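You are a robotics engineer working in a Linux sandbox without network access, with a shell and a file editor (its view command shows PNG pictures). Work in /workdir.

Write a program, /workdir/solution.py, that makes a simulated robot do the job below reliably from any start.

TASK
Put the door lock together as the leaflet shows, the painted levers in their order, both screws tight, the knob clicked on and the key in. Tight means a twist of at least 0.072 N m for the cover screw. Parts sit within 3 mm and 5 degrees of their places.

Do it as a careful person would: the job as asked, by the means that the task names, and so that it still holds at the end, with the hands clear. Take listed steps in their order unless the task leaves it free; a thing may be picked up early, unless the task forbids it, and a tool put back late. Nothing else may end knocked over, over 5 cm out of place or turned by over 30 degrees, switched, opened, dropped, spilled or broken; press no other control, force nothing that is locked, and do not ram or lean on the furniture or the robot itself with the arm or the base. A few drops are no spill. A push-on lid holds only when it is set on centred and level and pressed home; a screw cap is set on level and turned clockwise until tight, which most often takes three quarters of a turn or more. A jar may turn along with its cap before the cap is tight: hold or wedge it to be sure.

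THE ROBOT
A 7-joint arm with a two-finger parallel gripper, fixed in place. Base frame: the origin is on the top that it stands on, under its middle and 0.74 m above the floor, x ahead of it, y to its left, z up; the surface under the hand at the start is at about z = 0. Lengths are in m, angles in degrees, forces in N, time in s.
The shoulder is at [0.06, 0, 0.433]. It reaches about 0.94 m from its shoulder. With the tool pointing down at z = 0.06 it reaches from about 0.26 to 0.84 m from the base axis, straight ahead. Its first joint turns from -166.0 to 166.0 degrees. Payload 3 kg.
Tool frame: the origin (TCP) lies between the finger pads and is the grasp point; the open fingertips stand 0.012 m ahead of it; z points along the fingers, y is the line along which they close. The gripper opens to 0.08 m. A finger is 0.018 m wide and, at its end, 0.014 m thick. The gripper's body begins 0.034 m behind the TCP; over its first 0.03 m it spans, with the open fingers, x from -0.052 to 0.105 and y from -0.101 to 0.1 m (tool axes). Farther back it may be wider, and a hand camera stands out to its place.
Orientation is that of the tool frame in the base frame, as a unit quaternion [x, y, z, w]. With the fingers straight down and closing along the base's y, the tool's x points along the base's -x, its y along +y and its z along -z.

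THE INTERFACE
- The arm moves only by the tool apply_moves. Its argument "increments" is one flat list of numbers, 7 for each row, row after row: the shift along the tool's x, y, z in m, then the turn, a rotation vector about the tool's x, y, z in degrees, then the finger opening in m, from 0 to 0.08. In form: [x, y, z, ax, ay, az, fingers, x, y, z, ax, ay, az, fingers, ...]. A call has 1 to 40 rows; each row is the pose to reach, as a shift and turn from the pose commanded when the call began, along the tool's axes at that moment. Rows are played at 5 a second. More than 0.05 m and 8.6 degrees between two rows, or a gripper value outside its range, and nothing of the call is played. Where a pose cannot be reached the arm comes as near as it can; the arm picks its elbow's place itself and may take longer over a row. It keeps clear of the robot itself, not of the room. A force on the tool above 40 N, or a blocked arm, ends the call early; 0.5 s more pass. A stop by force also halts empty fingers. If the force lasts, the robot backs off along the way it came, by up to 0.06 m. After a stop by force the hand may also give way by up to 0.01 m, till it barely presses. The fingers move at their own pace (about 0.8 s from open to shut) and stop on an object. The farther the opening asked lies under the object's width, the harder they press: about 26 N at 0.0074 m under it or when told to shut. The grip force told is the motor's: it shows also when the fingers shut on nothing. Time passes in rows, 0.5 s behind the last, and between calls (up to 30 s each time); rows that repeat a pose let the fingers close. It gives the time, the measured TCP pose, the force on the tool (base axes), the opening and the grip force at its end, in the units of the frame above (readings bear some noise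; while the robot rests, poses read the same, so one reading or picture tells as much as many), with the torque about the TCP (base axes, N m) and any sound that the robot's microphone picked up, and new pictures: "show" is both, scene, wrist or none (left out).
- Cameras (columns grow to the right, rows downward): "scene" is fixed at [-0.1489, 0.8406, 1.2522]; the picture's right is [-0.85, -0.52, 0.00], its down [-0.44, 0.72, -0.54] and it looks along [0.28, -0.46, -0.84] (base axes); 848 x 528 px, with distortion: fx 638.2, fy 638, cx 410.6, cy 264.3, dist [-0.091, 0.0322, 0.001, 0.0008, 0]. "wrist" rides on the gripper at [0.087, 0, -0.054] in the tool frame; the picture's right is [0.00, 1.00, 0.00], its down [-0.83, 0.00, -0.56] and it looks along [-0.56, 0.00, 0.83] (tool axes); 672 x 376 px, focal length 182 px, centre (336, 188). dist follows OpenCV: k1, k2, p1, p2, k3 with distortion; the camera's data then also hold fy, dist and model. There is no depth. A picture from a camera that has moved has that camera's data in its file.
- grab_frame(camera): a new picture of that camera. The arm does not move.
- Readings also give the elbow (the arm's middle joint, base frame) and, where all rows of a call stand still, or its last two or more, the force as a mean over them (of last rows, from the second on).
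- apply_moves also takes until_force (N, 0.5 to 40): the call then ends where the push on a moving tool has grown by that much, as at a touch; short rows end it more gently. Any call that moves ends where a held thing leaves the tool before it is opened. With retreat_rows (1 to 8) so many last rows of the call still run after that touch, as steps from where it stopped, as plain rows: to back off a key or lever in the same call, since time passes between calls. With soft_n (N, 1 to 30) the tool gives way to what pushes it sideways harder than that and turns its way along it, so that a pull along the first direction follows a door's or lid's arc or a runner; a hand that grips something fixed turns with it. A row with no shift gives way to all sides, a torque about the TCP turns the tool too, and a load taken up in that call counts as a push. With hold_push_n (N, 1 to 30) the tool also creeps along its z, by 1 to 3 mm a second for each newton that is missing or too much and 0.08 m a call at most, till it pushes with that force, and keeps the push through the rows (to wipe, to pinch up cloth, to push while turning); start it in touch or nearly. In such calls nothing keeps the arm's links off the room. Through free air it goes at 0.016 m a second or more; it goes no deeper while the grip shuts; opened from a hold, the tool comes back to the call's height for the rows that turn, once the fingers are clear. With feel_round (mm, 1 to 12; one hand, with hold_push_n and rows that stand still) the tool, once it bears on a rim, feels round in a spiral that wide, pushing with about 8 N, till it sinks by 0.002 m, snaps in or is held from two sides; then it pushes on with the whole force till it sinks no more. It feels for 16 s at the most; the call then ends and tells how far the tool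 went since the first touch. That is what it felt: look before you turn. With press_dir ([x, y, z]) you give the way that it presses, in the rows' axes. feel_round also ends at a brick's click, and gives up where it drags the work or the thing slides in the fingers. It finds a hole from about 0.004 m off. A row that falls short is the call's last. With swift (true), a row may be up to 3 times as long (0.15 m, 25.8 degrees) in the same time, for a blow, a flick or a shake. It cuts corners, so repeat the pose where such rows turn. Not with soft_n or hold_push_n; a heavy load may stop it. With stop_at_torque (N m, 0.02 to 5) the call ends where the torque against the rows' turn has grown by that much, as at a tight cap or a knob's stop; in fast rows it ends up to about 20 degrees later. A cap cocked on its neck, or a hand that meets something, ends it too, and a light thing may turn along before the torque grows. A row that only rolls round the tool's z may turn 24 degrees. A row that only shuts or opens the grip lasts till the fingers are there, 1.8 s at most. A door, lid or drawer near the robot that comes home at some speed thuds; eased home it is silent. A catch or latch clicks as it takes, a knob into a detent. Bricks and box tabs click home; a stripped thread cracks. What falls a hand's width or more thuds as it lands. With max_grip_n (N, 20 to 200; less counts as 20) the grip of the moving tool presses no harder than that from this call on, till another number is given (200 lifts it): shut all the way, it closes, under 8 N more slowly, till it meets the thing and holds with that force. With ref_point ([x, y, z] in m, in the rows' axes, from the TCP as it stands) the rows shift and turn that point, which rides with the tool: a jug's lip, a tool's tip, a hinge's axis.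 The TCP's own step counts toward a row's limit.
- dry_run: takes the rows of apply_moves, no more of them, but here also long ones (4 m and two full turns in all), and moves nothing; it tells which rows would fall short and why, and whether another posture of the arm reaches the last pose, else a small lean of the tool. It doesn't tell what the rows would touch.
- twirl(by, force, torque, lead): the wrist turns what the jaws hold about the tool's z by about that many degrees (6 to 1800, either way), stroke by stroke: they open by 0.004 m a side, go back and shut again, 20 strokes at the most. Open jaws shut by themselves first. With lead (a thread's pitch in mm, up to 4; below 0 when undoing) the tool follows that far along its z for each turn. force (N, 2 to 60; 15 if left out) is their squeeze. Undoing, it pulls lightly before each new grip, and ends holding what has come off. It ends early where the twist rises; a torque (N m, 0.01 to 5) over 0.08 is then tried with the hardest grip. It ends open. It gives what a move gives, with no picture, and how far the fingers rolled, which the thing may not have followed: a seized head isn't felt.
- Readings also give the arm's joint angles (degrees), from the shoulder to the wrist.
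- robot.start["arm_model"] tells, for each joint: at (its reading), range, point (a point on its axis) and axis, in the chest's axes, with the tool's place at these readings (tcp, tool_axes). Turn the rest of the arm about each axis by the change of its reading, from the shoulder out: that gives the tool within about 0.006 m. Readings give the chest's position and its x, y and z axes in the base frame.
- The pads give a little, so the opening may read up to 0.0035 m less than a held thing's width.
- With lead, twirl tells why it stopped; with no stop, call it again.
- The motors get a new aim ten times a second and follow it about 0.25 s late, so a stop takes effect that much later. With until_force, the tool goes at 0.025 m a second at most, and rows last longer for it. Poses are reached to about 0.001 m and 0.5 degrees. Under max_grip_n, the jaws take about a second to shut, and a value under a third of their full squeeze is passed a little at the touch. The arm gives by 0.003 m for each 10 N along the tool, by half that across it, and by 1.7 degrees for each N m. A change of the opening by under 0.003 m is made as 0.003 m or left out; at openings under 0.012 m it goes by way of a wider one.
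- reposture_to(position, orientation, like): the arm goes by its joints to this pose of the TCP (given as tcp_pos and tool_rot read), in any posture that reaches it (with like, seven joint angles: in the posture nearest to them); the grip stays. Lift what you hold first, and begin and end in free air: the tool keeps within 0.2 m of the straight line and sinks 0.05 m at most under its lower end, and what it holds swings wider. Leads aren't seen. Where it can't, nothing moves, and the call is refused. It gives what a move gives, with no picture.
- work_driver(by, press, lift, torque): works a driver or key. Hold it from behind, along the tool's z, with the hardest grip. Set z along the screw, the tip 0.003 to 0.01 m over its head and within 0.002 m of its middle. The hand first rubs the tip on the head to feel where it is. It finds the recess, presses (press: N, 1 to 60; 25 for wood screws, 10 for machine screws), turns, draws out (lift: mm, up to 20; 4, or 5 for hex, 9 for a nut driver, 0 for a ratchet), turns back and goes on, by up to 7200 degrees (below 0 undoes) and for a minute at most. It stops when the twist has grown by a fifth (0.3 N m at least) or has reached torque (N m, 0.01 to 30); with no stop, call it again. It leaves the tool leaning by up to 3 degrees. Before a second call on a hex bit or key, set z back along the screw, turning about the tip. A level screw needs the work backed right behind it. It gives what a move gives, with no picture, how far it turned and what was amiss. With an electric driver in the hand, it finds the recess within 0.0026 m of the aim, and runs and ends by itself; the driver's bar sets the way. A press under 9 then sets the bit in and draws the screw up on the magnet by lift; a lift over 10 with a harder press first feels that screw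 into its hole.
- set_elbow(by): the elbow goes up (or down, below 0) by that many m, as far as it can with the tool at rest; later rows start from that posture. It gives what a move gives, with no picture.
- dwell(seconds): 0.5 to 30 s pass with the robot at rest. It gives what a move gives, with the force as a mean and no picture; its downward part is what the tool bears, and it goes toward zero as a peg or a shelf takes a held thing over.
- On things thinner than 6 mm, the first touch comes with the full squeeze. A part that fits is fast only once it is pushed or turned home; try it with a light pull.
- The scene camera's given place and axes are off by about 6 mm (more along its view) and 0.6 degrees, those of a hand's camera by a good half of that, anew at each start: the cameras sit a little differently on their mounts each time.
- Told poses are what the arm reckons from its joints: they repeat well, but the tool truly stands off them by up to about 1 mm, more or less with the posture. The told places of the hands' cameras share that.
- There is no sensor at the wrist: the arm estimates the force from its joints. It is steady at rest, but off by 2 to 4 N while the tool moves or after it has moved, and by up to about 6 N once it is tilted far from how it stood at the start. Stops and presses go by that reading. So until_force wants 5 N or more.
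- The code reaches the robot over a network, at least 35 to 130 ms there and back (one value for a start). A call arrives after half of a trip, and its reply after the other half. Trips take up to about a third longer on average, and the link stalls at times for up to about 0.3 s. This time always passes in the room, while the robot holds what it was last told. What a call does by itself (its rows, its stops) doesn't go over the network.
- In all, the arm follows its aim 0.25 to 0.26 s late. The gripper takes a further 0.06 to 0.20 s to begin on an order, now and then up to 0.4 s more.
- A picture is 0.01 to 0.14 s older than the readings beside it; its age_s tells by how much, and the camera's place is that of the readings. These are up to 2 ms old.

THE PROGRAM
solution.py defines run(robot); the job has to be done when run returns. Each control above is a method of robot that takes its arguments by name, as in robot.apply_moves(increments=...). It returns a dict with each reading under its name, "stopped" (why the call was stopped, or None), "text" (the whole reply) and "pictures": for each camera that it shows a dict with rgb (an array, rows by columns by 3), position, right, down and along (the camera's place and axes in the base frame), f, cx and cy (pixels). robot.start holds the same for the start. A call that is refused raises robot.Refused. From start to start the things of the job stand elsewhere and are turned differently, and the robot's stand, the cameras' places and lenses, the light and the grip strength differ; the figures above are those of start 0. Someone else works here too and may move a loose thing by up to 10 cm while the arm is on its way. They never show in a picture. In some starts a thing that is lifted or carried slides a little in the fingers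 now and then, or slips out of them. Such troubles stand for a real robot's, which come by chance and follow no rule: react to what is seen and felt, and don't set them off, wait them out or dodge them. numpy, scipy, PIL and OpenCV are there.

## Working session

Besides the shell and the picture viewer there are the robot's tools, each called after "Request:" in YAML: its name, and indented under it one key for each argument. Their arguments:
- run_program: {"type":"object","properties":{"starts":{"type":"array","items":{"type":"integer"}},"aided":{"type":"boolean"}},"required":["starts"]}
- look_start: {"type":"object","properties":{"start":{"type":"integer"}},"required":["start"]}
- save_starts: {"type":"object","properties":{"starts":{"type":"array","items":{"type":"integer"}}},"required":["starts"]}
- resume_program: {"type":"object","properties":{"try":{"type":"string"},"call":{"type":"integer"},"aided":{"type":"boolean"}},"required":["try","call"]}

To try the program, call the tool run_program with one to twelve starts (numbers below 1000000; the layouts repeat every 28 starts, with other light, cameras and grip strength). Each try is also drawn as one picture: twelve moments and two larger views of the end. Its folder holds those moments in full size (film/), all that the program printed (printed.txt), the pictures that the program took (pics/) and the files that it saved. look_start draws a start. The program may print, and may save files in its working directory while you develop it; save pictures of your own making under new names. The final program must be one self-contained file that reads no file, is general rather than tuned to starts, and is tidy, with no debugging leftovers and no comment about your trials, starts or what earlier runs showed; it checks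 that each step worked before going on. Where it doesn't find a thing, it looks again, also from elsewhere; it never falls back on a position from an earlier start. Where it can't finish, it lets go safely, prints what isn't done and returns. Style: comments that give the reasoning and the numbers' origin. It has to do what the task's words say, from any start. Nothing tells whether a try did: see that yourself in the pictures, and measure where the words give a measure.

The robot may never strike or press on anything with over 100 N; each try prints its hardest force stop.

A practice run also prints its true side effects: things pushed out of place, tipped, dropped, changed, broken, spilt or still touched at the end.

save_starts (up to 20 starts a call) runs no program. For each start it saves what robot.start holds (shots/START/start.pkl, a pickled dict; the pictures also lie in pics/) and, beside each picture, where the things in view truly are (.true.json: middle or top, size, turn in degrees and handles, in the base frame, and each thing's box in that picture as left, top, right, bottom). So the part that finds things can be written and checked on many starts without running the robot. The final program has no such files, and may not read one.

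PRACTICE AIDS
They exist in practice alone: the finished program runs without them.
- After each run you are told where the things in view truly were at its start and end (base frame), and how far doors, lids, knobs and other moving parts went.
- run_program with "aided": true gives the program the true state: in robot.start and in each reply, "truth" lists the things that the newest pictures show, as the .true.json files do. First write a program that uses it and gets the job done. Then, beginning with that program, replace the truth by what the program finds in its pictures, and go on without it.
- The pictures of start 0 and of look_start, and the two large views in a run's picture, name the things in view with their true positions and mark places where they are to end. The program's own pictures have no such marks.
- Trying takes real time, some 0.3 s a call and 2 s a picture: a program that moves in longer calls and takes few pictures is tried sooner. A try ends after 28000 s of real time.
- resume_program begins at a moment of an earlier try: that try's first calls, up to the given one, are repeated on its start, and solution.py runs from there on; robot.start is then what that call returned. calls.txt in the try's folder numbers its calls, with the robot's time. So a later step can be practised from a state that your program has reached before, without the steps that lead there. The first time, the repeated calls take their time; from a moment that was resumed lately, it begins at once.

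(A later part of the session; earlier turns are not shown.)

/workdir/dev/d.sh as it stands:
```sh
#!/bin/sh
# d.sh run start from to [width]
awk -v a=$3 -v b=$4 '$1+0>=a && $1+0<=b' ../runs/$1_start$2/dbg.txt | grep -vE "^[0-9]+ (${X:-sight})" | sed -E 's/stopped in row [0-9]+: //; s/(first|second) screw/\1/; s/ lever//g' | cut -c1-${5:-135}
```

Request:
run_program:
  starts: [122,123,124,125,126,127,128,129,131,132,133,134]
  aided: true

```text
start 122: the program ran to its end; ended at 1929 s after 1027 calls; force stops 0; side effects: none; picture: runs/025_start122/film.png
truly, at the start (base frame, m): deadbolt middle [0.351, 0.442, 0.03], turned -45.0 degrees; red-painted lock lever middle [0.371, 0.542, 0.016], turned -90.0 degrees; blue-painted lock lever middle [0.214, 0.542, 0.016], turned -90.0 degrees; yellow-painted lock lever middle [0.422, 0.542, 0.016], turned -90.0 degrees; green-painted lock lever middle [0.319, 0.543, 0.016], turned -91.0 degrees; orange-painted lock lever middle [0.266, 0.542, 0.016], turned -90.0 degrees; latch bolt middle [0.428, 0.6, 0.018], turned 22.0 degrees; lock cover middle [0.253, -0.056, 0.007], turned -103.0 degrees; bolt keep middle [0.288, -0.277, 0.012], turned 83.0 degrees; follower middle [0.458, 0.09, 0.011], turned 150.0 degrees; latch spring middle [0.312, 0.321, 0.007], turned 149.0 degrees; snib middle [0.106, 0.244, 0.01], turned 178.0 degrees; square spindle middle [0.385, -0.103, 0.033], turned -84.0 degrees; door key middle [0.393, -0.148, 0.042], turned -84.0 degrees; knob rose middle [0.39, 0.315, 0.005], turned -173.0 degrees; cover screw middle [0.421, 0.27, 0.008], turned -45.0 degrees
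truly, at the end (base frame, m): deadbolt middle [0.301, 0.153, 0.035], turned -90.0 degrees; latch bolt middle [0.355, 0.138, 0.034], turned -90.0 degrees; lock cover middle [0.315, 0.185, 0.052], turned -90.0 degrees; bolt keep middle [0.315, 0.085, 0.036], turned -90.0 degrees; snib middle [0.38, 0.153, 0.035], turned -90.0 degrees; door key middle [0.273, 0.18, 0.062], turned -90.0 degrees; knob rose middle [0.331, 0.171, 0.053], turned -158.0 degrees; cover screw middle [0.331, 0.125, 0.044], turned 74.0 degrees; oval door knob middle [0.331, 0.171, 0.082], turned 90.0 degrees; pin block middle [0.383, -0.092, 0.012], turned -84.0 degrees; way bar (green end pushed in: it drives in; red: o middle [0.489, -0.166, 0.108], slid to 0.005 (shut -0.005, open 0.005); electric cross screwdriver middle [0.494, -0.168, 0.159], turned -107.0 degrees; cross screwdriver middle [0.519, -0.088, 0.101], turned -107.0 degrees; tool block middle [0.507, -0.127, 0.035], turned -107.0 degrees
truly, parts that move: way bar (green end pushed in: it drives in; red: o slides from -5 (shut) to 5 (open) mm: 5 at the start, 5 to 5 on the way, 5 at the end

start 123: the program ran to its end; ended at 2134 s after 1145 calls; force stops 0; side effects: none; picture: runs/025_start123/film.png
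truly, at the start (base frame, m): deadbolt middle [0.121, 0.375, 0.01], turned 42.0 degrees; red-painted lock lever middle [0.371, 0.442, 0.016], turned -90.0 degrees; blue-painted lock lever middle [0.214, 0.442, 0.016], turned -90.0 degrees; yellow-painted lock lever middle [0.422, 0.442, 0.016], turned -90.0 degrees; green-painted lock lever middle [0.319, 0.442, 0.016], turned -90.0 degrees; orange-painted lock lever middle [0.266, 0.442, 0.016], turned -90.0 degrees; latch bolt middle [0.439, 0.357, 0.024], turned -103.0 degrees; lock cover middle [0.252, -0.197, 0.007], turned -95.0 degrees; bolt keep middle [0.221, -0.386, 0.012], turned -171.0 degrees; follower middle [0.456, 0.036, 0.011], turned -34.0 degrees; latch spring middle [0.183, 0.202, 0.007], turned -121.0 degrees; snib middle [0.407, -0.072, 0.01], turned -90.0 degrees; square spindle middle [0.387, -0.206, 0.033], turned -74.0 degrees; door key middle [0.403, -0.248, 0.042], turned -74.0 degrees; knob rose middle [0.433, 0.233, 0.009], turned -54.0 degrees; oval door knob middle [0.322, 0.216, 0.024], turned -112.0 degrees
truly, at the end (base frame, m): deadbolt middle [0.302, 0.052, 0.035], turned -90.0 degrees; lock cover middle [0.315, 0.086, 0.052], turned -90.0 degrees; bolt keep middle [0.315, -0.014, 0.036], turned -90.0 degrees; snib middle [0.379, 0.053, 0.035], turned -90.0 degrees; door key middle [0.271, 0.081, 0.062], turned -90.0 degrees; knob rose middle [0.331, 0.071, 0.053], turned -116.0 degrees; cover screw middle [0.331, 0.025, 0.044], turned 103.0 degrees; cover screw middle [0.333, 0.147, 0.044], turned 56.0 degrees; oval door knob middle [0.331, 0.071, 0.082], turned -90.0 degrees; ribbed board middle [0.32, 0.37, 0.008], turned -90.0 degrees; leaflet middle [0.604, 0.141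, 0.133], turned -95.0 degrees; pin block middle [0.383, -0.196, 0.012], turned -74.0 degrees; cross screwdriver middle [0.49, -0.201, 0.101], turned -93.0 degrees

start 124: the program ran to its end; ended at 2087 s after 1161 calls; force stops 0; side effects: none; picture: runs/025_start124/film.png
truly, at the start (base frame, m): deadbolt middle [0.133, 0.451, 0.013], turned -10.0 degrees; red-painted lock lever middle [0.371, 0.542, 0.016], turned -90.0 degrees; blue-painted lock lever middle [0.214, 0.542, 0.016], turned -90.0 degrees; yellow-painted lock lever middle [0.422, 0.542, 0.016], turned -91.0 degrees; green-painted lock lever middle [0.319, 0.542, 0.016], turned -90.0 degrees; orange-painted lock lever middle [0.266, 0.542, 0.016], turned -90.0 degrees; latch bolt middle [0.39, 0.486, 0.021], turned 68.0 degrees; lock cover middle [0.268, -0.104, 0.007], turned -92.0 degrees; bolt keep middle [0.204, -0.286, 0.012], turned -81.0 degrees; follower middle [0.061, 0.246, 0.011], turned -134.0 degrees; latch spring middle [0.27, 0.456, 0.013], turned -113.0 degrees; snib middle [0.446, 0.177, 0.01], turned 39.0 degrees; square spindle middle [0.383, -0.069, 0.033], turned -87.0 degrees; door key middle [0.389, -0.113, 0.042], turned -87.0 degrees; knob rose middle [0.528, 0.538, 0.005], turned -132.0 degrees; cover screw middle [0.336, 0.015, 0.008], turned 147.0 degrees
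truly, at the end (base frame, m): deadbolt middle [0.301, 0.152, 0.035], turned -91.0 degrees; latch bolt middle [0.355, 0.139, 0.034], turned -89.0 degrees; lock cover middle [0.315, 0.185, 0.052], turned -90.0 degrees; bolt keep middle [0.315, 0.086, 0.036], turned -90.0 degrees; snib middle [0.38, 0.153, 0.035], turned -91.0 degrees; door key middle [0.271, 0.18, 0.062], turned -89.0 degrees; knob rose middle [0.331, 0.172, 0.053], turned -114.0 degrees; cover screw middle [0.333, 0.247, 0.044], turned -67.0 degrees; cover screw middle [0.331, 0.125, 0.044], turned 119.0 degrees; oval door knob middle [0.331, 0.171, 0.082], turned 90.0 degrees; leaflet middle [0.621, 0.24, 0.133], turned -90.0 degrees; ribbed board middle [0.32, 0.47, 0.008], turned -90.0 degrees; cross screwdriver middle [0.464, -0.074, 0.101], turned -86.0 degrees; pin block middle [0.383, -0.058, 0.012], turned -87.0 degrees; tool block middle [0.466, -0.115, 0.035], turned -86.0 degrees; electric cross screwdriver middle [0.468, -0.158, 0.159], turned -86.0 degrees

start 125: the program ran to its end; ended at 1756 s after 959 calls; force stops 0; side effects: none; picture: runs/025_start125/film.png
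truly, at the start (base frame, m): deadbolt middle [0.303, 0.247, 0.025], turned -149.0 degrees; red-painted lock lever middle [0.371, 0.342, 0.016], turned -90.0 degrees; blue-painted lock lever middle [0.214, 0.342, 0.016], turned -90.0 degrees; yellow-painted lock lever middle [0.419, 0.348, 0.016], turned -82.0 degrees; green-painted lock lever middle [0.319, 0.342, 0.016], turned -90.0 degrees; orange-painted lock lever middle [0.266, 0.342, 0.016], turned -90.0 degrees; latch bolt middle [0.415, 0.253, 0.024], turned -108.0 degrees; lock cover middle [0.178, -0.25, 0.007], turned -68.0 degrees; bolt keep middle [0.328, -0.511, 0.012], turned -114.0 degrees; follower middle [0.472, 0.079, 0.011], turned -159.0 degrees; latch spring middle [0.124, 0.358, 0.007], turned -81.0 degrees; snib middle [0.453, -0.095, 0.01], turned -62.0 degrees; square spindle middle [0.411, -0.275, 0.033], turned -68.0 degrees; door key middle [0.432, -0.316, 0.042], turned -68.0 degrees; knob rose middle [0.28, 0.196, 0.011], turned -96.0 degrees; cover screw middle [0.465, 0.01, 0.008], turned 102.0 degrees
truly, at the end (base frame, m): deadbolt middle [0.301, -0.048, 0.035], turned -90.0 degrees; latch bolt middle [0.355, -0.061, 0.034], turned -90.0 degrees; lock cover middle [0.315, -0.015, 0.052], turned -90.0 degrees; bolt keep middle [0.315, -0.114, 0.036], turned -90.0 degrees; snib middle [0.38, -0.047, 0.035], turned -90.0 degrees; door key middle [0.272, -0.02, 0.062], turned -89.0 degrees; knob rose middle [0.332, -0.029, 0.053], turned -28.0 degrees; cover screw middle [0.331, -0.075, 0.044], turned 135.0 degrees; oval door knob middle [0.331, -0.029, 0.082], turned -90.0 degrees; pin block middle [0.407, -0.265, 0.012], turned -68.0 degrees; cross screwdriver middle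 [0.543, -0.255, 0.101], turned -88.0 degrees; way bar (green end pushed in: it drives in; red: o middle [0.54, -0.339, 0.108], slid to 0.005 (shut -0.005, open 0.005); electric cross screwdriver middle [0.544, -0.339, 0.159], turned -88.0 degrees; tool block middle [0.544, -0.296, 0.035], turned -88.0 degrees; leaflet middle [0.62, 0.064, 0.133], turned -89.0 degrees
truly, parts that move: way bar (green end pushed in: it drives in; red: o slides from -5 (shut) to 5 (open) mm: 5 at the start, 5 to 5 on the way, 5 at the end

start 126: the program ran to its end; ended at 33 s after 22 calls; force stops 0; side effects: none; picture: runs/025_start126/film.png
truly, at the start (base frame, m): deadbolt middle [0.283, 0.394, 0.012], turned -88.0 degrees; red-painted lock lever middle [0.299, 0.256, 0.016], turned -48.0 degrees; blue-painted lock lever middle [0.182, 0.151, 0.016], turned -48.0 degrees; yellow-painted lock lever middle [0.335, 0.29, 0.016], turned -48.0 degrees; green-painted lock lever middle [0.26, 0.221, 0.016], turned -48.0 degrees; orange-painted lock lever middle [0.22, 0.185, 0.016], turned -48.0 degrees; latch bolt middle [0.297, -0.112, 0.009], turned 178.0 degrees; lock cover middle [0.564, -0.357, 0.007], turned -67.0 degrees; bolt keep middle [0.721, -0.495, 0.012], turned 64.0 degrees; follower middle [0.357, -0.19, 0.011], turned -154.0 degrees; latch spring middle [0.612, 0.048, 0.007], turned 55.0 degrees; snib middle [0.628, -0.003, 0.01], turned -52.0 degrees; square spindle middle [0.714, -0.264, 0.033], turned -69.0 degrees; door key middle [0.734, -0.304, 0.042], turned -69.0 degrees; knob rose middle [0.489, 0.149, 0.01], turned 119.0 degrees; oval door knob middle [0.157, -0.186, 0.024], turned -49.0 degrees
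truly, at the end (base frame, m): deadbolt middle [0.283, 0.394, 0.012], turned -88.0 degrees; red-painted lock lever middle [0.299, 0.256, 0.016], turned -48.0 degrees; blue-painted lock lever middle [0.182, 0.151, 0.016], turned -48.0 degrees; yellow-painted lock lever middle [0.335, 0.29, 0.016], turned -48.0 degrees; green-painted lock lever middle [0.26, 0.221, 0.016], turned -48.0 degrees; orange-painted lock lever middle [0.22, 0.185, 0.016], turned -48.0 degrees; latch bolt middle [0.297, -0.112, 0.009], turned 178.0 degrees; lock cover middle [0.564, -0.357, 0.007], turned -67.0 degrees; bolt keep middle [0.721, -0.495, 0.012], turned 64.0 degrees; follower middle [0.357, -0.19, 0.011], turned -154.0 degrees; latch spring middle [0.612, 0.048, 0.007], turned 55.0 degrees; snib middle [0.628, -0.003, 0.01], turned -52.0 degrees; square spindle middle [0.714, -0.264, 0.033], turned -69.0 degrees; door key middle [0.734, -0.304, 0.042], turned -69.0 degrees; knob rose middle [0.489, 0.149, 0.01], turned 119.0 degrees; cover screw middle [0.579, -0.238, 0.008], turned -60.0 degrees

start 127: the program ran to its end; ended at 2915 s after 1232 calls; force stops 1, the hardest at 40 N; side effects: lock key is still touched; picture: runs/025_start127/film.png
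truly, at the start (base frame, m): deadbolt middle [0.324, 0.429, 0.027], turned 128.0 degrees; red-painted lock lever middle [0.351, 0.436, 0.016], turned -89.0 degrees; blue-painted lock lever middle [0.194, 0.433, 0.016], turned -89.0 degrees; yellow-painted lock lever middle [0.401, 0.437, 0.016], turned -89.0 degrees; green-painted lock lever middle [0.299, 0.435, 0.016], turned -89.0 degrees; orange-painted lock lever middle [0.246, 0.435, 0.016], turned -89.0 degrees; latch bolt middle [0.167, 0.461, 0.021], turned -14.0 degrees; lock cover middle [0.208, -0.162, 0.007], turned -120.0 degrees; bolt keep middle [0.252, -0.335, 0.012], turned -90.0 degrees; follower middle [0.431, -0.007, 0.011], turned -97.0 degrees; latch spring middle [0.19, 0.532, 0.007], turned 53.0 degrees; snib middle [0.451, 0.13, 0.01], turned 30.0 degrees; square spindle middle [0.359, -0.196, 0.033], turned -102.0 degrees; door key middle [0.354, -0.241, 0.042], turned -102.0 degrees; knob rose middle [0.027, 0.264, 0.005], turned -19.0 degrees; cover screw middle [0.365, -0.353, 0.008], turned -118.0 degrees
truly, at the end (base frame, m): deadbolt middle [0.301, 0.052, 0.035], turned -90.0 degrees; latch bolt middle [0.355, 0.039, 0.034], turned -90.0 degrees; lock cover middle [0.315, 0.085, 0.052], turned -90.0 degrees; bolt keep middle [0.315, -0.014, 0.036], turned -90.0 degrees; door key middle [0.278, 0.081, 0.094], turned -90.0 degrees; knob rose middle [0.331, 0.071, 0.053], turned -98.0 degrees; cover screw middle [0.331, 0.025, 0.044], turned -73.0 degrees; cover screw middle [0.333, 0.147, 0.044], turned 8.0 degrees; oval door knob middle [0.331, 0.071, 0.082], turned 90.0 degrees; pin block middle [0.362, -0.185, 0.012], turned -102.0 degrees; ribbed board middle [0.301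, 0.363, 0.008], turned -89.0 degrees; leaflet middle [0.609, 0.134, 0.133], turned -90.0 degrees; cross screwdriver middle [0.529, -0.16, 0.101], turned -119.0 degrees; tool block middle [0.509, -0.197, 0.035], turned -119.0 degrees; electric cross screwdriver middle [0.488, -0.234, 0.159], turned -119.0 degrees; electric cross screwdriver shaft middle [0.488, -0.234, 0.055], turned to 0.0 degrees (shut 0.0, open 360.0)
truly, parts that move: electric cross screwdriver shaft turns from 0 (shut) to 360 (open) degrees: 0 at the start, 0 to 0 on the way, 0 at the end

start 128: the program ran to its end; ended at 2849 s after 1313 calls; force stops 1, the hardest at 40 N; side effects: none; picture: runs/025_start128/film.png
truly, at the start (base frame, m): deadbolt middle [0.405, 0.521, 0.027], turned 177.0 degrees; red-painted lock lever middle [0.371, 0.542, 0.016], turned -90.0 degrees; blue-painted lock lever middle [0.214, 0.542, 0.016], turned -90.0 degrees; yellow-painted lock lever middle [0.421, 0.542, 0.016], turned -90.0 degrees; green-painted lock lever middle [0.319, 0.542, 0.016], turned -90.0 degrees; orange-painted lock lever middle [0.266, 0.542, 0.016], turned -90.0 degrees; latch bolt middle [0.176, 0.497, 0.012], turned 114.0 degrees; lock cover middle [0.218, -0.065, 0.007], turned -103.0 degrees; bolt keep middle [0.362, -0.286, 0.012], turned 19.0 degrees; follower middle [0.437, 0.041, 0.011], turned 16.0 degrees; latch spring middle [0.41, 0.301, 0.007], turned -6.0 degrees; snib middle [0.116, 0.283, 0.01], turned -149.0 degrees; square spindle middle [0.378, -0.084, 0.033], turned -84.0 degrees; door key middle [0.386, -0.128, 0.042], turned -84.0 degrees; knob rose middle [0.268, 0.657, 0.005], turned -147.0 degrees; cover screw middle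 [0.244, -0.015, 0.011], turned -40.0 degrees
truly, at the end (base frame, m): lock cover middle [0.315, 0.185, 0.052], turned -89.0 degrees; bolt keep middle [0.315, 0.085, 0.036], turned -90.0 degrees; square spindle middle [0.378, -0.084, 0.033], turned -84.0 degrees; door key middle [0.587, -0.27, 0.009], turned 136.0 degrees; knob rose middle [0.268, 0.657, 0.005], turned -147.0 degrees; oval door knob middle [0.026, 0.509, 0.024], turned -133.0 degrees; way bar (green end pushed in: it drives in; red: o middle [0.457, -0.139, 0.108], slid to 0.005 (shut -0.005, open 0.005); electric cross screwdriver shaft middle [0.462, -0.138, 0.055], turned to 0.0 degrees (shut 0.0, open 360.0); electric cross screwdriver middle [0.461, -0.138, 0.159], turned -87.0 degrees; tool block middle [0.461, -0.096, 0.035], turned -87.0 degrees; cross screwdriver middle [0.459, -0.054, 0.101], turned -87.0 degrees; pin block middle [0.377, -0.073, 0.012], turned -84.0 degrees
truly, parts that move: way bar (green end pushed in: it drives in; red: o slides from -5 (shut) to 5 (open) mm: 5 at the start, 5 to 5 on the way, 5 at the end; electric cross screwdriver shaft turns from 0 (shut) to 360 (open) degrees: 0 at the start, 0 to 0 on the way, 0 at the end

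start 129: the program ran to its end; ended at 2006 s after 1124 calls; force stops 1, the hardest at 40 N; side effects: none; picture: runs/025_start129/film.png
truly, at the start (base frame, m): deadbolt middle [0.186, 0.561, 0.022], turned -122.0 degrees; red-painted lock lever middle [0.371, 0.542, 0.016], turned -90.0 degrees; blue-painted lock lever middle [0.216, 0.543, 0.016], turned -91.0 degrees; yellow-painted lock lever middle [0.422, 0.542, 0.016], turned -90.0 degrees; green-painted lock lever middle [0.319, 0.542, 0.016], turned -91.0 degrees; orange-painted lock lever middle [0.266, 0.542, 0.016], turned -90.0 degrees; latch bolt middle [0.303, 0.586, 0.021], turned 104.0 degrees; lock cover middle [0.254, -0.105, 0.007], turned -96.0 degrees; bolt keep middle [0.21, -0.251, 0.012], turned -65.0 degrees; follower middle [0.476, 0.568, 0.011], turned 172.0 degrees; latch spring middle [0.232, 0.309, 0.007], turned 37.0 degrees; snib middle [0.455, 0.264, 0.01], turned -146.0 degrees; square spindle middle [0.372, -0.083, 0.033], turned -93.0 degrees; door key middle [0.373, -0.128, 0.042], turned -93.0 degrees; knob rose middle [0.127, 0.305, 0.005], turned 145.0 degrees; cover screw middle [0.365, -0.21, 0.008], turned -36.0 degrees
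truly, at the end (base frame, m): deadbolt middle [0.301, 0.152, 0.035], turned -90.0 degrees; lock cover middle [0.315, 0.185, 0.052], turned -91.0 degrees; bolt keep middle [0.315, 0.085, 0.036], turned -90.0 degrees; snib middle [0.38, 0.153, 0.035], turned -90.0 degrees; door key middle [0.271, 0.18, 0.062], turned -90.0 degrees; knob rose middle [0.331, 0.17, 0.053], turned 121.0 degrees; cover screw middle [0.331, 0.125, 0.044], turned 1.0 degrees; cover screw middle [0.333, 0.247, 0.044], turned 158.0 degrees; oval door knob middle [0.331, 0.171, 0.082], turned 90.0 degrees; ribbed board middle [0.32, 0.47, 0.008], turned -90.0 degrees; leaflet middle [0.605, 0.261, 0.133], turned -92.0 degrees

start 131: the program ran to its end; ended at 2252 s after 1183 calls; force stops 0; side effects: none; picture: runs/025_start131/film.png
truly, at the start (base frame, m): deadbolt middle [0.098, 0.381, 0.01], turned 27.0 degrees; red-painted lock lever middle [0.365, 0.567, 0.016], turned -89.0 degrees; blue-painted lock lever middle [0.208, 0.563, 0.016], turned -89.0 degrees; yellow-painted lock lever middle [0.415, 0.568, 0.016], turned -89.0 degrees; green-painted lock lever middle [0.312, 0.566, 0.016], turned -89.0 degrees; orange-painted lock lever middle [0.26, 0.565, 0.016], turned -89.0 degrees; latch bolt middle [0.196, 0.54, 0.026], turned -85.0 degrees; lock cover middle [0.253, -0.074, 0.007], turned -77.0 degrees; bolt keep middle [0.237, -0.28, 0.012], turned -7.0 degrees; follower middle [0.451, 0.315, 0.011], turned 10.0 degrees; latch spring middle [0.503, 0.572, 0.007], turned -130.0 degrees; snib middle [0.459, 0.051, 0.01], turned -26.0 degrees; square spindle middle [0.377, -0.056, 0.033], turned -94.0 degrees; door key middle [0.378, -0.102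, 0.042], turned -94.0 degrees; knob rose middle [0.472, 0.485, 0.005], turned -81.0 degrees; cover screw middle [0.324, -0.129, 0.011], turned -160.0 degrees
truly, at the end (base frame, m): deadbolt middle [0.301, 0.152, 0.035], turned -90.0 degrees; latch bolt middle [0.355, 0.138, 0.034], turned -90.0 degrees; lock cover middle [0.315, 0.185, 0.052], turned -90.0 degrees; bolt keep middle [0.315, 0.086, 0.036], turned -90.0 degrees; snib middle [0.38, 0.153, 0.035], turned -90.0 degrees; door key middle [0.271, 0.18, 0.062], turned -89.0 degrees; knob rose middle [0.332, 0.17, 0.053], turned -89.0 degrees; cover screw middle [0.333, 0.247, 0.044], turned -178.0 degrees; cover screw middle [0.331, 0.125, 0.044], turned 137.0 degrees; oval door knob middle [0.331, 0.171, 0.082], turned -91.0 degrees; pin block middle [0.378, -0.045, 0.012], turned -94.0 degrees; ribbed board middle [0.315, 0.494, 0.008], turned -89.0 degrees; leaflet middle [0.618, 0.227, 0.133], turned -90.0 degrees; cross screwdriver middle [0.498, -0.065, 0.101], turned -81.0 degrees; tool block middle [0.504, -0.105, 0.035], turned -81.0 degrees; electric cross screwdriver middle [0.51, -0.148, 0.159], turned -81.0 degrees

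start 132: the program ran to its end; ended at 2456 s after 1308 calls; force stops 0; side effects: none; picture: runs/025_start132/film.png
truly, at the start (base frame, m): deadbolt middle [0.417, 0.413, 0.02], turned 173.0 degrees; red-painted lock lever middle [0.377, 0.466, 0.03], turned -91.0 degrees; blue-painted lock lever middle [0.22, 0.468, 0.016], turned -90.0 degrees; yellow-painted lock lever middle [0.427, 0.465, 0.027], turned -89.0 degrees; green-painted lock lever middle [0.325, 0.469, 0.016], turned -90.0 degrees; orange-painted lock lever middle [0.272, 0.468, 0.016], turned -90.0 degrees; latch bolt middle [0.196, 0.478, 0.021], turned -126.0 degrees; lock cover middle [0.207, -0.175, 0.007], turned -87.0 degrees; bolt keep middle [0.152, -0.367, 0.012], turned -68.0 degrees; follower middle [0.38, 0.208, 0.011], turned -67.0 degrees; latch spring middle [0.537, 0.526, 0.007], turned 44.0 degrees; snib middle [0.453, -0.063, 0.01], turned 33.0 degrees; square spindle middle [0.349, -0.189, 0.033], turned -93.0 degrees; door key middle [0.35, -0.235, 0.042], turned -93.0 degrees; knob rose middle [0.162, 0.163, 0.005], turned 179.0 degrees; cover screw middle [0.434, 0.152, 0.008], turned 29.0 degrees
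truly, at the end (base frame, m): deadbolt middle [0.301, 0.052, 0.035], turned -90.0 degrees; latch bolt middle [0.355, 0.038, 0.034], turned -90.0 degrees; lock cover middle [0.315, 0.085, 0.052], turned -90.0 degrees; bolt keep middle [0.315, -0.014, 0.036], turned -90.0 degrees; snib middle [0.379, 0.053, 0.035], turned -87.0 degrees; door key middle [0.272, 0.081, 0.062], turned -90.0 degrees; knob rose middle [0.331, 0.07, 0.053], turned 71.0 degrees; cover screw middle [0.331, 0.025, 0.044], turned -105.0 degrees; cover screw middle [0.333, 0.147, 0.044], turned -76.0 degrees; oval door knob middle [0.331, 0.071, 0.082], turned -90.0 degrees; pin block middle [0.349, -0.178, 0.012], turned -93.0 degrees; cross screwdriver middle [0.46, -0.187, 0.101], turned -91.0 degrees; tool block middle [0.459, -0.228, 0.035], turned -91.0 degrees; leaflet middle [0.611, 0.114, 0.133], turned -93.0 degrees

start 133: the program ran to its end; ended at 3111 s after 1711 calls; force stops 0; side effects: none; picture: runs/025_start133/film.png
truly, at the start (base frame, m): deadbolt middle [0.423, 0.412, 0.017], turned 55.0 degrees; red-painted lock lever middle [0.571, 0.292, 0.016], turned -114.0 degrees; blue-painted lock lever middle [0.427, 0.355, 0.016], turned -114.0 degrees; yellow-painted lock lever middle [0.617, 0.272, 0.016], turned -114.0 degrees; green-painted lock lever middle [0.523, 0.313, 0.016], turned -114.0 degrees; orange-painted lock lever middle [0.474, 0.334, 0.016], turned -114.0 degrees; latch bolt middle [0.554, 0.221, 0.015], turned -45.0 degrees; lock cover middle [0.145, -0.155, 0.007], turned -141.0 degrees; bolt keep middle [0.099, -0.336, 0.012], turned 84.0 degrees; follower middle [0.464, -0.058, 0.011], turned -62.0 degrees; latch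 spring middle [0.209, 0.107, 0.007], turned -162.0 degrees; snib middle [0.354, -0.182, 0.01], turned -160.0 degrees; square spindle middle [0.232, -0.257, 0.033], turned -141.0 degrees; door key middle [0.2, -0.288, 0.042], turned -141.0 degrees; knob rose middle [0.455, -0.149, 0.005], turned 23.0 degrees; oval door knob middle [0.624, 0.041, 0.024], turned -154.0 degrees
truly, at the end (base frame, m): lock cover middle [0.353, -0.022, 0.052], turned -135.0 degrees; bolt keep middle [0.283, -0.091, 0.036], turned -135.0 degrees; snib middle [0.377, -0.09, 0.035], turned -135.0 degrees; door key middle [0.32, 0.005, 0.062], turned -134.0 degrees; knob rose middle [0.354, -0.043, 0.053], turned 55.0 degrees; cover screw middle [0.322, -0.075, 0.044], turned -123.0 degrees; oval door knob middle [0.355, -0.042, 0.082], turned -135.0 degrees; pin block middle [0.24, -0.251, 0.012], turned -140.0 degrees; cross screwdriver middle [0.298, -0.325, 0.101], turned -129.0 degrees; tool block middle [0.272, -0.357, 0.035], turned -129.0 degrees; leaflet middle [0.596, -0.213, 0.133], turned -135.0 degrees; way bar (green end pushed in: it drives in; red: o middle [0.24, -0.386, 0.108], slid to 0.005 (shut -0.005, open 0.005); electric cross screwdriver middle [0.244, -0.39, 0.159], turned -129.0 degrees; ribbed board middle [0.495, 0.247, 0.008], turned -114.0 degrees; electric cross screwdriver shaft middle [0.244, -0.39, 0.055], turned to 0.0 degrees (shut 0.0, open 360.0)
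truly, parts that move: way bar (green end pushed in: it drives in; red: o slides from -5 (shut) to 5 (open) mm: 5 at the start, 5 to 5 on the way, 5 at the end; electric cross screwdriver shaft turns from 0 (shut) to 360 (open) degrees: 0 at the start, 0 to 0 on the way, 0 at the end

start 134: the program ran to its end; ended at 2054 s after 1081 calls; force stops 0; side effects: none; picture: runs/025_start134/film.png
truly, at the start (base frame, m): deadbolt middle [0.363, 0.446, 0.025], turned 92.0 degrees; red-painted lock lever middle [0.372, 0.584, 0.016], turned -91.0 degrees; blue-painted lock lever middle [0.215, 0.587, 0.016], turned -91.0 degrees; yellow-painted lock lever middle [0.422, 0.584, 0.016], turned -91.0 degrees; green-painted lock lever middle [0.32, 0.585, 0.016], turned -91.0 degrees; orange-painted lock lever middle [0.267, 0.586, 0.016], turned -91.0 degrees; latch bolt middle [0.299, 0.537, 0.026], turned 177.0 degrees; lock cover middle [0.236, -0.049, 0.007], turned -113.0 degrees; bolt keep middle [0.203, -0.277, 0.012], turned 75.0 degrees; follower middle [0.452, 0.264, 0.011], turned -52.0 degrees; latch spring middle [0.127, 0.402, 0.007], turned 13.0 degrees; snib middle [0.442, 0.187, 0.01], turned 67.0 degrees; square spindle middle [0.375, -0.02, 0.033], turned -90.0 degrees; door key middle [0.379, -0.065, 0.042], turned -90.0 degrees; knob rose middle [0.103, 0.344, 0.005], turned -28.0 degrees; cover screw middle [0.379, -0.115, 0.008], turned -167.0 degrees
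truly, at the end (base frame, m): lock cover middle [0.315, 0.235, 0.052], turned -90.0 degrees; bolt keep middle [0.315, 0.136, 0.036], turned -90.0 degrees; snib middle [0.379, 0.203, 0.035], turned -90.0 degrees; door key middle [0.272, 0.23, 0.062], turned -90.0 degrees; knob rose middle [0.332, 0.221, 0.053], turned -111.0 degrees; cover screw middle [0.333, 0.297, 0.044], turned -11.0 degrees; cover screw middle [0.331, 0.175, 0.044], turned -151.0 degrees; oval door knob middle [0.331, 0.221, 0.082], turned 89.0 degrees; ribbed board middle [0.319, 0.513, 0.008], turned -91.0 degrees; leaflet middle [0.613, 0.309, 0.133], turned -93.0 degrees; pin block middle [0.375, -0.009, 0.012], turned -90.0 degrees; cross screwdriver middle [0.518, -0.009, 0.101], turned -117.0 degrees; tool block middle [0.499, -0.045, 0.035], turned -117.0 degrees; way bar (green end pushed in: it drives in; red: o middle [0.474, -0.081, 0.108], slid to 0.005 (shut -0.005, open 0.005); electric cross screwdriver middle [0.478, -0.083, 0.159], turned -117.0 degrees; electric cross screwdriver shaft middle [0.479, -0.083, 0.055], turned to 0.0 degrees (shut 0.0, open 360.0)
truly, parts that move: way bar (green end pushed in: it drives in; red: o slides from -5 (shut) to 5 (open) mm: 5 at the start, 5 to 5 on the way, 5 at the end; electric cross screwdriver shaft turns from 0 (shut) to 360 (open) degrees: 0 at the start, 0 to 0 on the way, 0 at the end
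```

```bash
cd /workdir; for d in runs/025_*; do echo "== $d $(grep FITTED $d/dbg.txt | tail -1 | cut -c1-60)"; grep -E '^[0-9]+ ([a-z ]+: |GAVE|The |Stopped|While|Traceback)|Interrupt|Error' $d/dbg.txt | cut -c1-130; done
```

```text
== runs/025_start122 1011 FITTED knob t=3015 cpu=114 sim=1914 mem=248
1021 The lock is put together.
== runs/025_start123 1138 FITTED key t=3132 cpu=124 sim=2134 mem=249
146 follower: the fingers did not shut on the follower.
209 deadbolt: the part slipped out of the fingers.
699 cover: the part slipped out of the fingers.
1138 The lock is put together.
== runs/025_start124 1160 FITTED key t=3199 cpu=124 sim=2086 mem=249
919 keep: the keep is no longer where it was.
1160 The lock is put together.
== runs/025_start125 949 FITTED knob t=2666 cpu=103 sim=1745 mem=246
957 The lock is put together.
== runs/025_start126 
22 Traceback (most recent call last):
KeyError: 'case'
== runs/025_start127 1151 FITTED knob t=4323 cpu=112 sim=2821 mem=251
725 second screw: the second screw is no longer where it was.
848 first screw: the first screw did not come tight.
894 first screw: the first screw did not come tight.
1226 Traceback (most recent call last):
    def late(*a): raise KeyboardInterrupt('watchdog')
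KeyboardInterrupt: watchdog
== runs/025_start128 991 FITTED keep t=3803 cpu=125 sim=2374 mem=239
934 second screw: the second screw did not come tight.
1020 key: the key cannot be set down as it is held.
1312 Traceback (most recent call last):
    def late(*a): raise KeyboardInterrupt('watchdog')
KeyboardInterrupt: watchdog
== runs/025_start129 1119 FITTED key t=3063 cpu=134 sim=2006 mem=244
158 follower: the follower is no longer where it was.
1119 The lock is put together.
== runs/025_start131 1180 FITTED key t=3556 cpu=129 sim=2252 mem=261
527 spring: the part slipped out of the fingers.
687 cover: the part slipped out of the fingers.
1180 The lock is put together.
== runs/025_start132 1292 FITTED knob t=3658 cpu=148 sim=2446 mem=298
614 latch bolt: the latch bolt is no longer where it was.
807 second screw: the part slipped out of the fingers.
1298 The lock is put together.
== runs/025_start133 1690 FITTED key t=4569 cpu=208 sim=3110 mem=304
417 orange lever: the arm was stopped on its way (stopped in row 2: the arm was blocked (arm near the robot's body); the commanded
918 cover: the part slipped out of the fingers.
1213 key: the part slipped out of the fingers.
1225 key: the hand cannot get at the key.
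1237 key: the hand cannot get at the key.
1245 key: the hand cannot get at the key.
1379 key: the part slipped out of the fingers.
1380 GAVE UP key no way on with the key
1489 knob: the part slipped out of the fingers.
1690 The lock is put together.
== runs/025_start134 1070 FITTED knob t=3085 cpu=125 sim=2036 mem=245
757 second screw: the second screw would not go into its seat.
1079 The lock is put together.
```

```bash
cd /workdir/dev; cat ../runs/025_start126/dbg.txt | tail -12; for s in 122 123 124 125 127 129 131 132 134; do echo == $s; grep -E "(check|inspect|plan|FITTED) key" ../runs/025_start$s/dbg.txt | cut -c1-120; done; ./d.sh 025 127 826 960 200 | grep -E "twirl|straddle|check" | cut -c1-150
```

```text
                    ~~~~~~^^^^^^^^^^^^
  File "solution.py", line 1087, in __init__
    self.others, self.blocks = bench.others(name), bench.blocks(name) + STAND
                                                   ~~~~~~~~~~~~^^^^^^
  File "solution.py", line 1343, in blocks
    room += [block(self.frame(), (-3000, 220, 0), (3000, 600, 2000)),
                   ~~~~~~~~~~^^
  File "solution.py", line 1337, in frame
    return pose(self.poses['leaflet'][:3, 3], rot(2, yaw_of(self.poses['case'])))
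                                                            ~~~~~~~~~~^^^^^^^^
KeyError: 'case'

== 122
850 inspect key 3 0.89 vs [0.7 1.3 0 -0.3 0]
850 plan key 4.09 4.4 18.4 [] True [0 0 62 0 0 90]
884 check key 0.76 0.34 [0.1 0.1 0 0 0.1 1.2] vs [0.4 0.3 -1.1 1.2 0.1]
884 FITTED key t=2727 cpu=107 sim=1731 mem=248
1021 check key 0.71 0.6 [0.1 -0.1 1.2 0 0.1 0] vs [0.1 0.4 -0.1 0.2 0.1]
== 123
943 inspect key 3 0.91 vs [0.1 -0.9 -0.4 -0.3 0]
943 plan key 5.87 4.4 18.4 [] True [0 0 62 0 0 90]
978 check key 0.56 1.11 [-0.7 0.4 0 0 -0.1 -3.9] vs [2.6 -0.3 -0.8 -3.9 -2.9]
986 inspect key 3 0.9 vs [0.3 -0.5 -0.3 -0.1 -0.2]
986 FITTED key t=2804 cpu=113 sim=1904 mem=249
1125 check key 0.68 1.21 [0 -0.1 1.5 2.8 -0.6 0.3] vs [0.3 -0.4 0.1 0.3 -0.1]
1138 inspect key 3 0.92 vs [0.2 -0.6 -0.3 0.8 -0.5]
1138 FITTED key t=3132 cpu=124 sim=2134 mem=249
== 124
976 inspect key 3 0.92 vs [0.3 -1.9 -0.3 0.6 0]
976 plan key 9.07 4.4 18.4 [] True [0 1.5 63.9 11.8 -11.8 89.4]
1010 check key 0.71 0.56 [0.9 -0.7 -0.1 0 0 -1.6] vs [1 -1.5 -1.1 -2.7 -2.9]
1010 FITTED key t=2881 cpu=114 sim=1864 mem=249
1146 check key 0.59 1.11 [0.3 -2 0 0.2 0.5 0] vs [-0.2 -1 -0.5 -0.9 -2.5]
1160 inspect key 3 0.96 vs [0.2 -1 0 -0.7 -0.2]
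1160 FITTED key t=3199 cpu=124 sim=2086 mem=249
== 125
790 inspect key 3 0.9 vs [0.5 1.8 -0.3 -2.2 0]
790 plan key 7.45 4.4 18.4 [] True [0 0 62 0 0 90]
824 check key 0.66 0.39 [0.5 -0.5 0 0 0 1.4] vs [1.5 0.5 -1.2 0.6 -3]
824 FITTED key t=2402 cpu=96 sim=1567 mem=246
957 check key 0.43 0.99 [0.8 -1.7 -0.1 0.1 0 -2.4] vs [-0.2 0.2 -1.3 -3.1 -2.9]
== 127
989 inspect key 3 1.04 vs [-0.1 0.1 -0.3 0.8 0]
989 plan key 5.83 4.4 18.4 [] True [0 0 62 0 0 90]
1024 check key 0.67 0.7 [0.2 0.7 0 0 0.1 -2.5] vs [1.5 -0.4 -0.7 -1.5 -3.9]
1024 FITTED key t=4066 cpu=105 sim=2646 mem=251
1159 check key 0.28 0.48 [1 0 0 0 0 -1.3] vs [1.5 -0.2 -0.9 -0.5 -4]
1167 inspect key 3 0.91 vs [-5 0.8 -0.1 0.8 2.2]
1167 plan key 8.77 4.4 18.4 [] True [0 0 62 0 0 90]
== 129
940 inspect key 3 0.93 vs [1.2 0.9 -0.8 2.8 0]
940 plan key 6.45 4.4 18.4 [] True [0 0 62 0 0 90]
975 check key 0.68 0.41 [-0.1 -0.8 -0.1 0 -0.1 -0.1] vs [1.6 1.9 -1 -0.1 -2.9]
975 FITTED key t=2765 cpu=124 sim=1797 mem=244
1113 check key 0.67 1.41 [-0.5 -2.7 0.1 0.2 0 -0.3] vs [-0.2 1.6 -1 -0.3 -2.8]
1119 inspect key 3 0.84 vs [0.4 1.5 -0.5 0.1 -3]
1119 FITTED key t=3063 cpu=134 sim=2006 mem=244
== 131
992 inspect key 3 1.02 vs [0.4 1.2 -0.8 0.1 0]
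992 plan key 8.1 4.4 18.4 [] True [0 0 62 0 0 90]
1024 check key 0.63 0.09 [-0.1 0.1 0 0 -0.1 0] vs [2.4 0.7 -0.8 -0.9 -3.9]
1024 FITTED key t=3224 cpu=119 sim=2020 mem=261
1170 check key 0.26 1.64 [0.5 -0.6 0.1 0 -0.2 5.7] vs [1.5 0.1 -0.9 4.6 -3.8]
1180 inspect key 3 0.84 vs [-0.1 0.6 -0.3 -1.3 -4]
1180 FITTED key t=3556 cpu=129 sim=2252 mem=261
== 132
1020 inspect key 3 0.95 vs [0.5 -0.2 0.4 0.6 0]
1020 plan key 6.34 4.4 18.4 [] True [0 0 62 0 0 90]
1057 check key 0.72 0.45 [-0.8 -0.3 0 0 -0.1 -0.2] vs [1.5 0.6 -0.7 -0.3 -1.9]
1057 FITTED key t=3177 cpu=124 sim=2089 mem=272
1298 check key 0.64 0.81 [-0.8 -1.2 0.2 0.3 -0.2 -1.6] vs [-0.3 -0.2 -0.3 -1.7 -1.7]
== 134
910 inspect key 3 0.86 vs [-0.4 0.1 0.7 -0.5 0]
910 plan key 7.32 4.4 18.4 [] True [0 1.5 63.9 11.8 -11.8 89.4]
949 check key 0.66 0.25 [0.4 -0.2 0 0 0.1 0.5] vs [0.6 0 -0.5 0.3 -2.8]
949 FITTED key t=2829 cpu=118 sim=1854 mem=245
1079 check key 0.4 0.7 [0.2 -1.4 -0.1 -0.1 0.4 -0.3] vs [0.4 -0.1 -0.3 -0.4 -2.6]
827 twirl first 3780.0 1.2 1.8 14.7 1550.6 None
829 twirl first 4050.0 1.2 2.6 14.7 1576.5 None
831 twirl first 4320.0 1.2 1.4 14.7 1598.0 None
833 twirl first 4590.0 1.2 1.5 14.7 1625.5 None
835 twirl first 4813.0 1.2 3.8 0.0 1643.0 the force on the tool passed its limit at 40 N (the readings are from after the stop); the commanded pose is
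848 check first 0.58 0.22 [-0.4 -0.2 0 0 0 -0.1] vs [-0.6 -0.4 3.9 0 0]
855 straddle first [0.3 0.6 -2.3] 59.7 True
857 twirl first 5083.0 1.2 1.0 14.4 1688.6 None
859 twirl first 5353.0 1.2 2.2 14.7 1717.2 None
861 twirl first 5623.0 1.2 2.1 14.7 1746.2 None
863 twirl first 5893.0 1.2 1.9 14.4 1790.5 None
865 twirl first 6163.0 1.2 1.8 14.7 1828.3 None
867 twirl first 6433.0 1.2 1.8 14.7 1860.1 None
869 twirl first 6703.0 1.2 1.9 15.0 1890.4 None
871 twirl first 6973.0 1.2 2.4 15.0 1910.1 None
873 twirl first 7243.0 1.2 1.6 15.0 1938.5 None
875 twirl first 7513.0 1.2 2.6 14.7 1957.9 None
877 twirl first 7783.0 1.2 1.6 14.7 2005.8 None
879 twirl first 8053.0 1.2 2.3 15.0 2026.3 None
881 twirl first 8323.0 1.2 2.2 15.6 2055.8 None
883 twirl first 8593.0 1.2 2.0 14.7 2085.4 None
894 check first 0.53 0.2 [-0.3 -0.3 0 0 0 -0.1] vs [1 122.3 -0.1 0 0]
902 straddle first [0.4 0.1 -2.3] 59.9 True
904 twirl first 8863.0 1.2 1.1 14.7 2133.2 None
906 twirl first 9133.0 1.2 1.0 14.4 2189.4 None
908 twirl first 9403.0 1.2 1.4 14.4 2228.9 None
910 twirl first 9673.0 1.2 2.3 14.7 2248.0 None
912 twirl first 9943.0 1.2 1.2 14.4 2277.5 None
914 twirl first 10213.0 1.2 2.0 14.4 2305.3 None
916 twirl first 10289.0 1.2 0.8 14.7 2320.8 the twist at the wrist rose to the torque asked for
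925 straddle second [-0.3 0.4 -2.9] 59.7 True
927 twirl second 540.0 4.5 4.2 15.0 2372.8 None
929 twirl second 1080.0 3.6 1.6 15.0 2411.0 None
931 twirl second 1620.0 2.7 1.3 15.0 2448.9 None
933 twirl second 2160.0 1.8 1.6 14.4 2487.1 None
935 twirl second 2200.0 1.2 1.2 14.1 2520.8 the twist at the wrist rose to the torque asked for
```

```bash
cd /workdir/dev; for s in 122 123 124 125 127 128 129 131 132 133 134; do echo -n "$s: "; grep -E "twirl|straddle" ../runs/025_start$s/dbg.txt | head -32 | awk '$2=="straddle"{printf "\n   [%s] ",$(NF-1)} $2=="twirl"{printf "%d:%.1f%s ",$5,$7,($10=="None"?"":"*")}'; echo; done; grep -E "^(81[0-9]|82[0-3]) " ../runs/025_start127/trace.txt | cut -c1-220 | sed 's/.force.: 25, //'; grep -E "shut first screw" ../runs/025_*/dbg.txt | awk '{printf "%s %s; ",substr($1,18,3),$NF}'
```

```text
122: 
   [60.0] 540:2.9 1080:2.6 1620:2.1 2160:0.8 2261:1.0* 
   [60.0] 540:5.4 1080:3.0 1620:2.2 2160:1.5 2202:1.0* 
123: 
   [59.9] 540:3.1 1080:3.4 1620:2.6 2160:1.4 2430:1.9 2700:2.3 2970:2.2 2988:1.2* 
   [59.9] 540:3.4 1080:2.2 1620:2.4 2160:1.1 2179:1.0* 
124: 
   [60.1] 540:3.5 1080:2.5 1620:1.1 2160:0.9 2298:0.7* 
   [59.9] 540:3.5 1080:2.5 1620:2.0 2160:1.0 2209:0.9* 
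125: 
   [59.8] 540:3.2 1080:3.5 1620:1.2 2160:1.2 2206:1.1* 
   [59.6] 540:3.5 1080:2.4 1620:1.6 2160:1.3 2386:1.3* 
127: 
   [59.9] 540:2.9 1080:4.1 1620:2.5 2160:2.1 2430:1.2 2700:1.7 2970:1.7 3240:2.0 3510:2.6 3780:1.8 4050:2.6 4320:1.4 4590:1.5 4813:3.8* 
   [59.7] 5083:1.0 5353:2.2 5623:2.1 5893:1.9 6163:1.8 6433:1.8 6703:1.9 6973:2.4 7243:1.6 7513:2.6 7783:1.6 8053:2.3 8323:2.2 8593:2.0 
   [59.9] 8863:1.1 
128: 
   [60.9] 540:2.9 1080:3.9 1620:1.9 2160:1.8 2430:0.8 2700:0.8 2970:-0.1 3240:0.8 3510:0.7 3780:0.7 4050:0.8 4320:0.7 4507:0.7* 
   [60.5] 540:3.0 1080:4.2 1620:2.7 2160:2.9 2430:2.1 2700:1.9 2970:2.6 3240:2.2 3510:2.1 3780:1.8 4050:2.8 4320:2.0 4590:1.8 4860:2.7 
   [60.7] 5091:0.9* 
129: 
   [59.6] 540:2.3 1080:2.1 1620:2.7 2160:1.3 2202:1.3* 
   [59.9] 540:2.9 1080:4.3 1620:1.1 2160:1.2 2209:0.9* 
131: 
   [59.8] 540:3.2 1080:2.9 1620:0.3 2160:1.5 2284:1.2* 
   [59.8] 540:4.4 1080:3.0 1620:2.6 2160:2.4 2430:3.1 2700:1.8 2970:2.1 3131:1.2* 
132: 
   [60.0] 540:3.2 1080:3.5 1620:1.2 2160:1.9 2430:1.8 2700:2.2 2809:1.0* 
   [59.8] 540:2.5 1080:3.4 1620:2.7 2160:1.2 2430:2.5 2700:2.0 2795:1.6* 
133: 
   [60.2] 540:2.9 1080:3.2 1620:1.0 2160:1.3 2408:1.0* 
   [60.0] 540:2.6 1080:3.2 1620:2.5 2160:1.3 2430:0.9 2577:0.9* 
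134: 
   [60.5] 540:3.6 1080:2.5 1620:1.9 2160:0.9 2430:1.0 2462:1.0* 
   [60.2] 540:3.7 1080:2.0 1620:2.2 2160:0.9 2254:1.2* 
810 1.9s apply_moves {'increments': (2, [-0.0, 0.0, -0.7, -0.0, 0.0, 0.0, 15.0])} -> t=1249.3 p=[0.3323, 0.147, 0.0638] F=[-0.2, 1.1, 4.1] w=0.015 q=[29, 36, 10, 140, 133, -8, 85]  
811 48.2s twirl {'by': 540, 'torque': 0.1, 'lead': 0.05} -> t=1286.8 p=[0.3326, 0.147, 0.064] F=[-2.1, -1.6, 1.9] w=0.0144 q=[29, 35, 11, 141, 128, -8, 91]  
812 1.0s apply_moves {'increments': (2, [0.0, -0.0, 1.4, -0.0, 0.0, 0.0, 15.0])} -> t=1287.8 p=[0.3326, 0.1468, 0.0622] F=[-0.6, -1.6, 2.5] w=0.0144 q=[30, 36, 10, 140, 128, -8, 91]  
813 50.7s twirl {'by': 540, 'torque': 0.1, 'lead': 0.05} -> t=1325.3 p=[0.3323, 0.1469, 0.0624] F=[-1.1, -0.7, 1.8] w=0.0156 q=[30, 36, 10, 140, 130, -8, 91]  
814 2.2s apply_moves {'increments': (2, [0.0, -0.0, 0.7, -0.0, -0.0, 0.0, 15.6])} -> t=1326.3 p=[0.3323, 0.1469, 0.0624] F=[-1.0, -0.6, 1.8] w=0.0156 q=[30, 36, 10, 140, 130, -8, 91]  
815 76.6s twirl {'by': 540, 'torque': 0.1, 'lead': 0.05} -> t=1380.2 p=[0.3322, 0.1468, 0.062] F=[0.2, -0.9, 2.3] w=0.0144 q=[58, 33, -12, 149, 103, 7, -40]  
816 1.0s apply_moves {'increments': (2, [-0.0, -0.0, 0.9, -0.0, -0.0, 0.0, 15.0])} -> t=1381.2 p=[0.3323, 0.1469, 0.0612] F=[0.1, -1.7, 2.0] w=0.0144 q=[58, 34, -12, 149, 103, 7, -41]  
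817 45.8s twirl {'by': 270, 'torque': 0.1, 'lead': 0.05} -> t=1408.8 p=[0.3327, 0.147, 0.0611] F=[2.2, -0.1, 2.3] w=0.0147 q=[40, 34, 4, 146, 107, -2, 40]  
818 2.1s apply_moves {'increments': (2, [-0.0, 0.0, 0.0, 0.0, -0.0, -0.0, 15.0])} -> t=1409.8 p=[0.3327, 0.147, 0.0612] F=[2.3, 0.0, 2.3] w=0.0147 q=[40, 33, 4, 146, 107, -2, 40]  
819 31.6s twirl {'by': 270, 'torque': 0.1, 'lead': 0.05} -> t=1429.7 p=[0.3322, 0.1471, 0.0616] F=[0.7, 0.2, 1.9] w=0.0147 q=[27, 37, 10, 137, 144, -9, 85]  
820 0.9s apply_moves {'increments': (2, [0.0, -0.0, 0.5, -0.0, -0.0, -0.0, 15.0])} -> t=1430.7 p=[0.3323, 0.1471, 0.0616] F=[0.6, 0.2, 1.9] w=0.0147 q=[27, 37, 10, 137, 144, -9, 85]  
821 62.8s twirl {'by': 270, 'torque': 0.1, 'lead': 0.05} -> t=1475.7 p=[0.3329, 0.1476, 0.0616] F=[1.7, 1.2, 2.0] w=0.0147 q=[38, 33, 5, 147, 105, -2, 42]  
822 1.1s apply_moves {'increments': (2, [0.0, 0.0, 0.5, 0.0, -0.0, 0.0, 15.0])} -> t=1476.6 p=[0.3329, 0.1476, 0.0616] F=[1.7, 1.1, 1.9] w=0.0147 q=[38, 33, 5, 147, 105, -2, 42]  
823 42.5s twirl {'by': 270, 'torque': 0.1, 'lead': 0.05} -> t=1504.5 p=[0.3331, 0.1467, 0.0619] F=[1.7, -1.0, 2.1] w=0.0144 q=[26, 36, 11, 138, 140, -9, 91]  
122 40.5; 123 43.2; 123 42.8; 124 41.3; 125 33.7; 127 33.2; 128 30.1; 129 25.1; 131 40.9; 132 31.4; 133 29.7; 133 29.8; 134 38.8; 
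```

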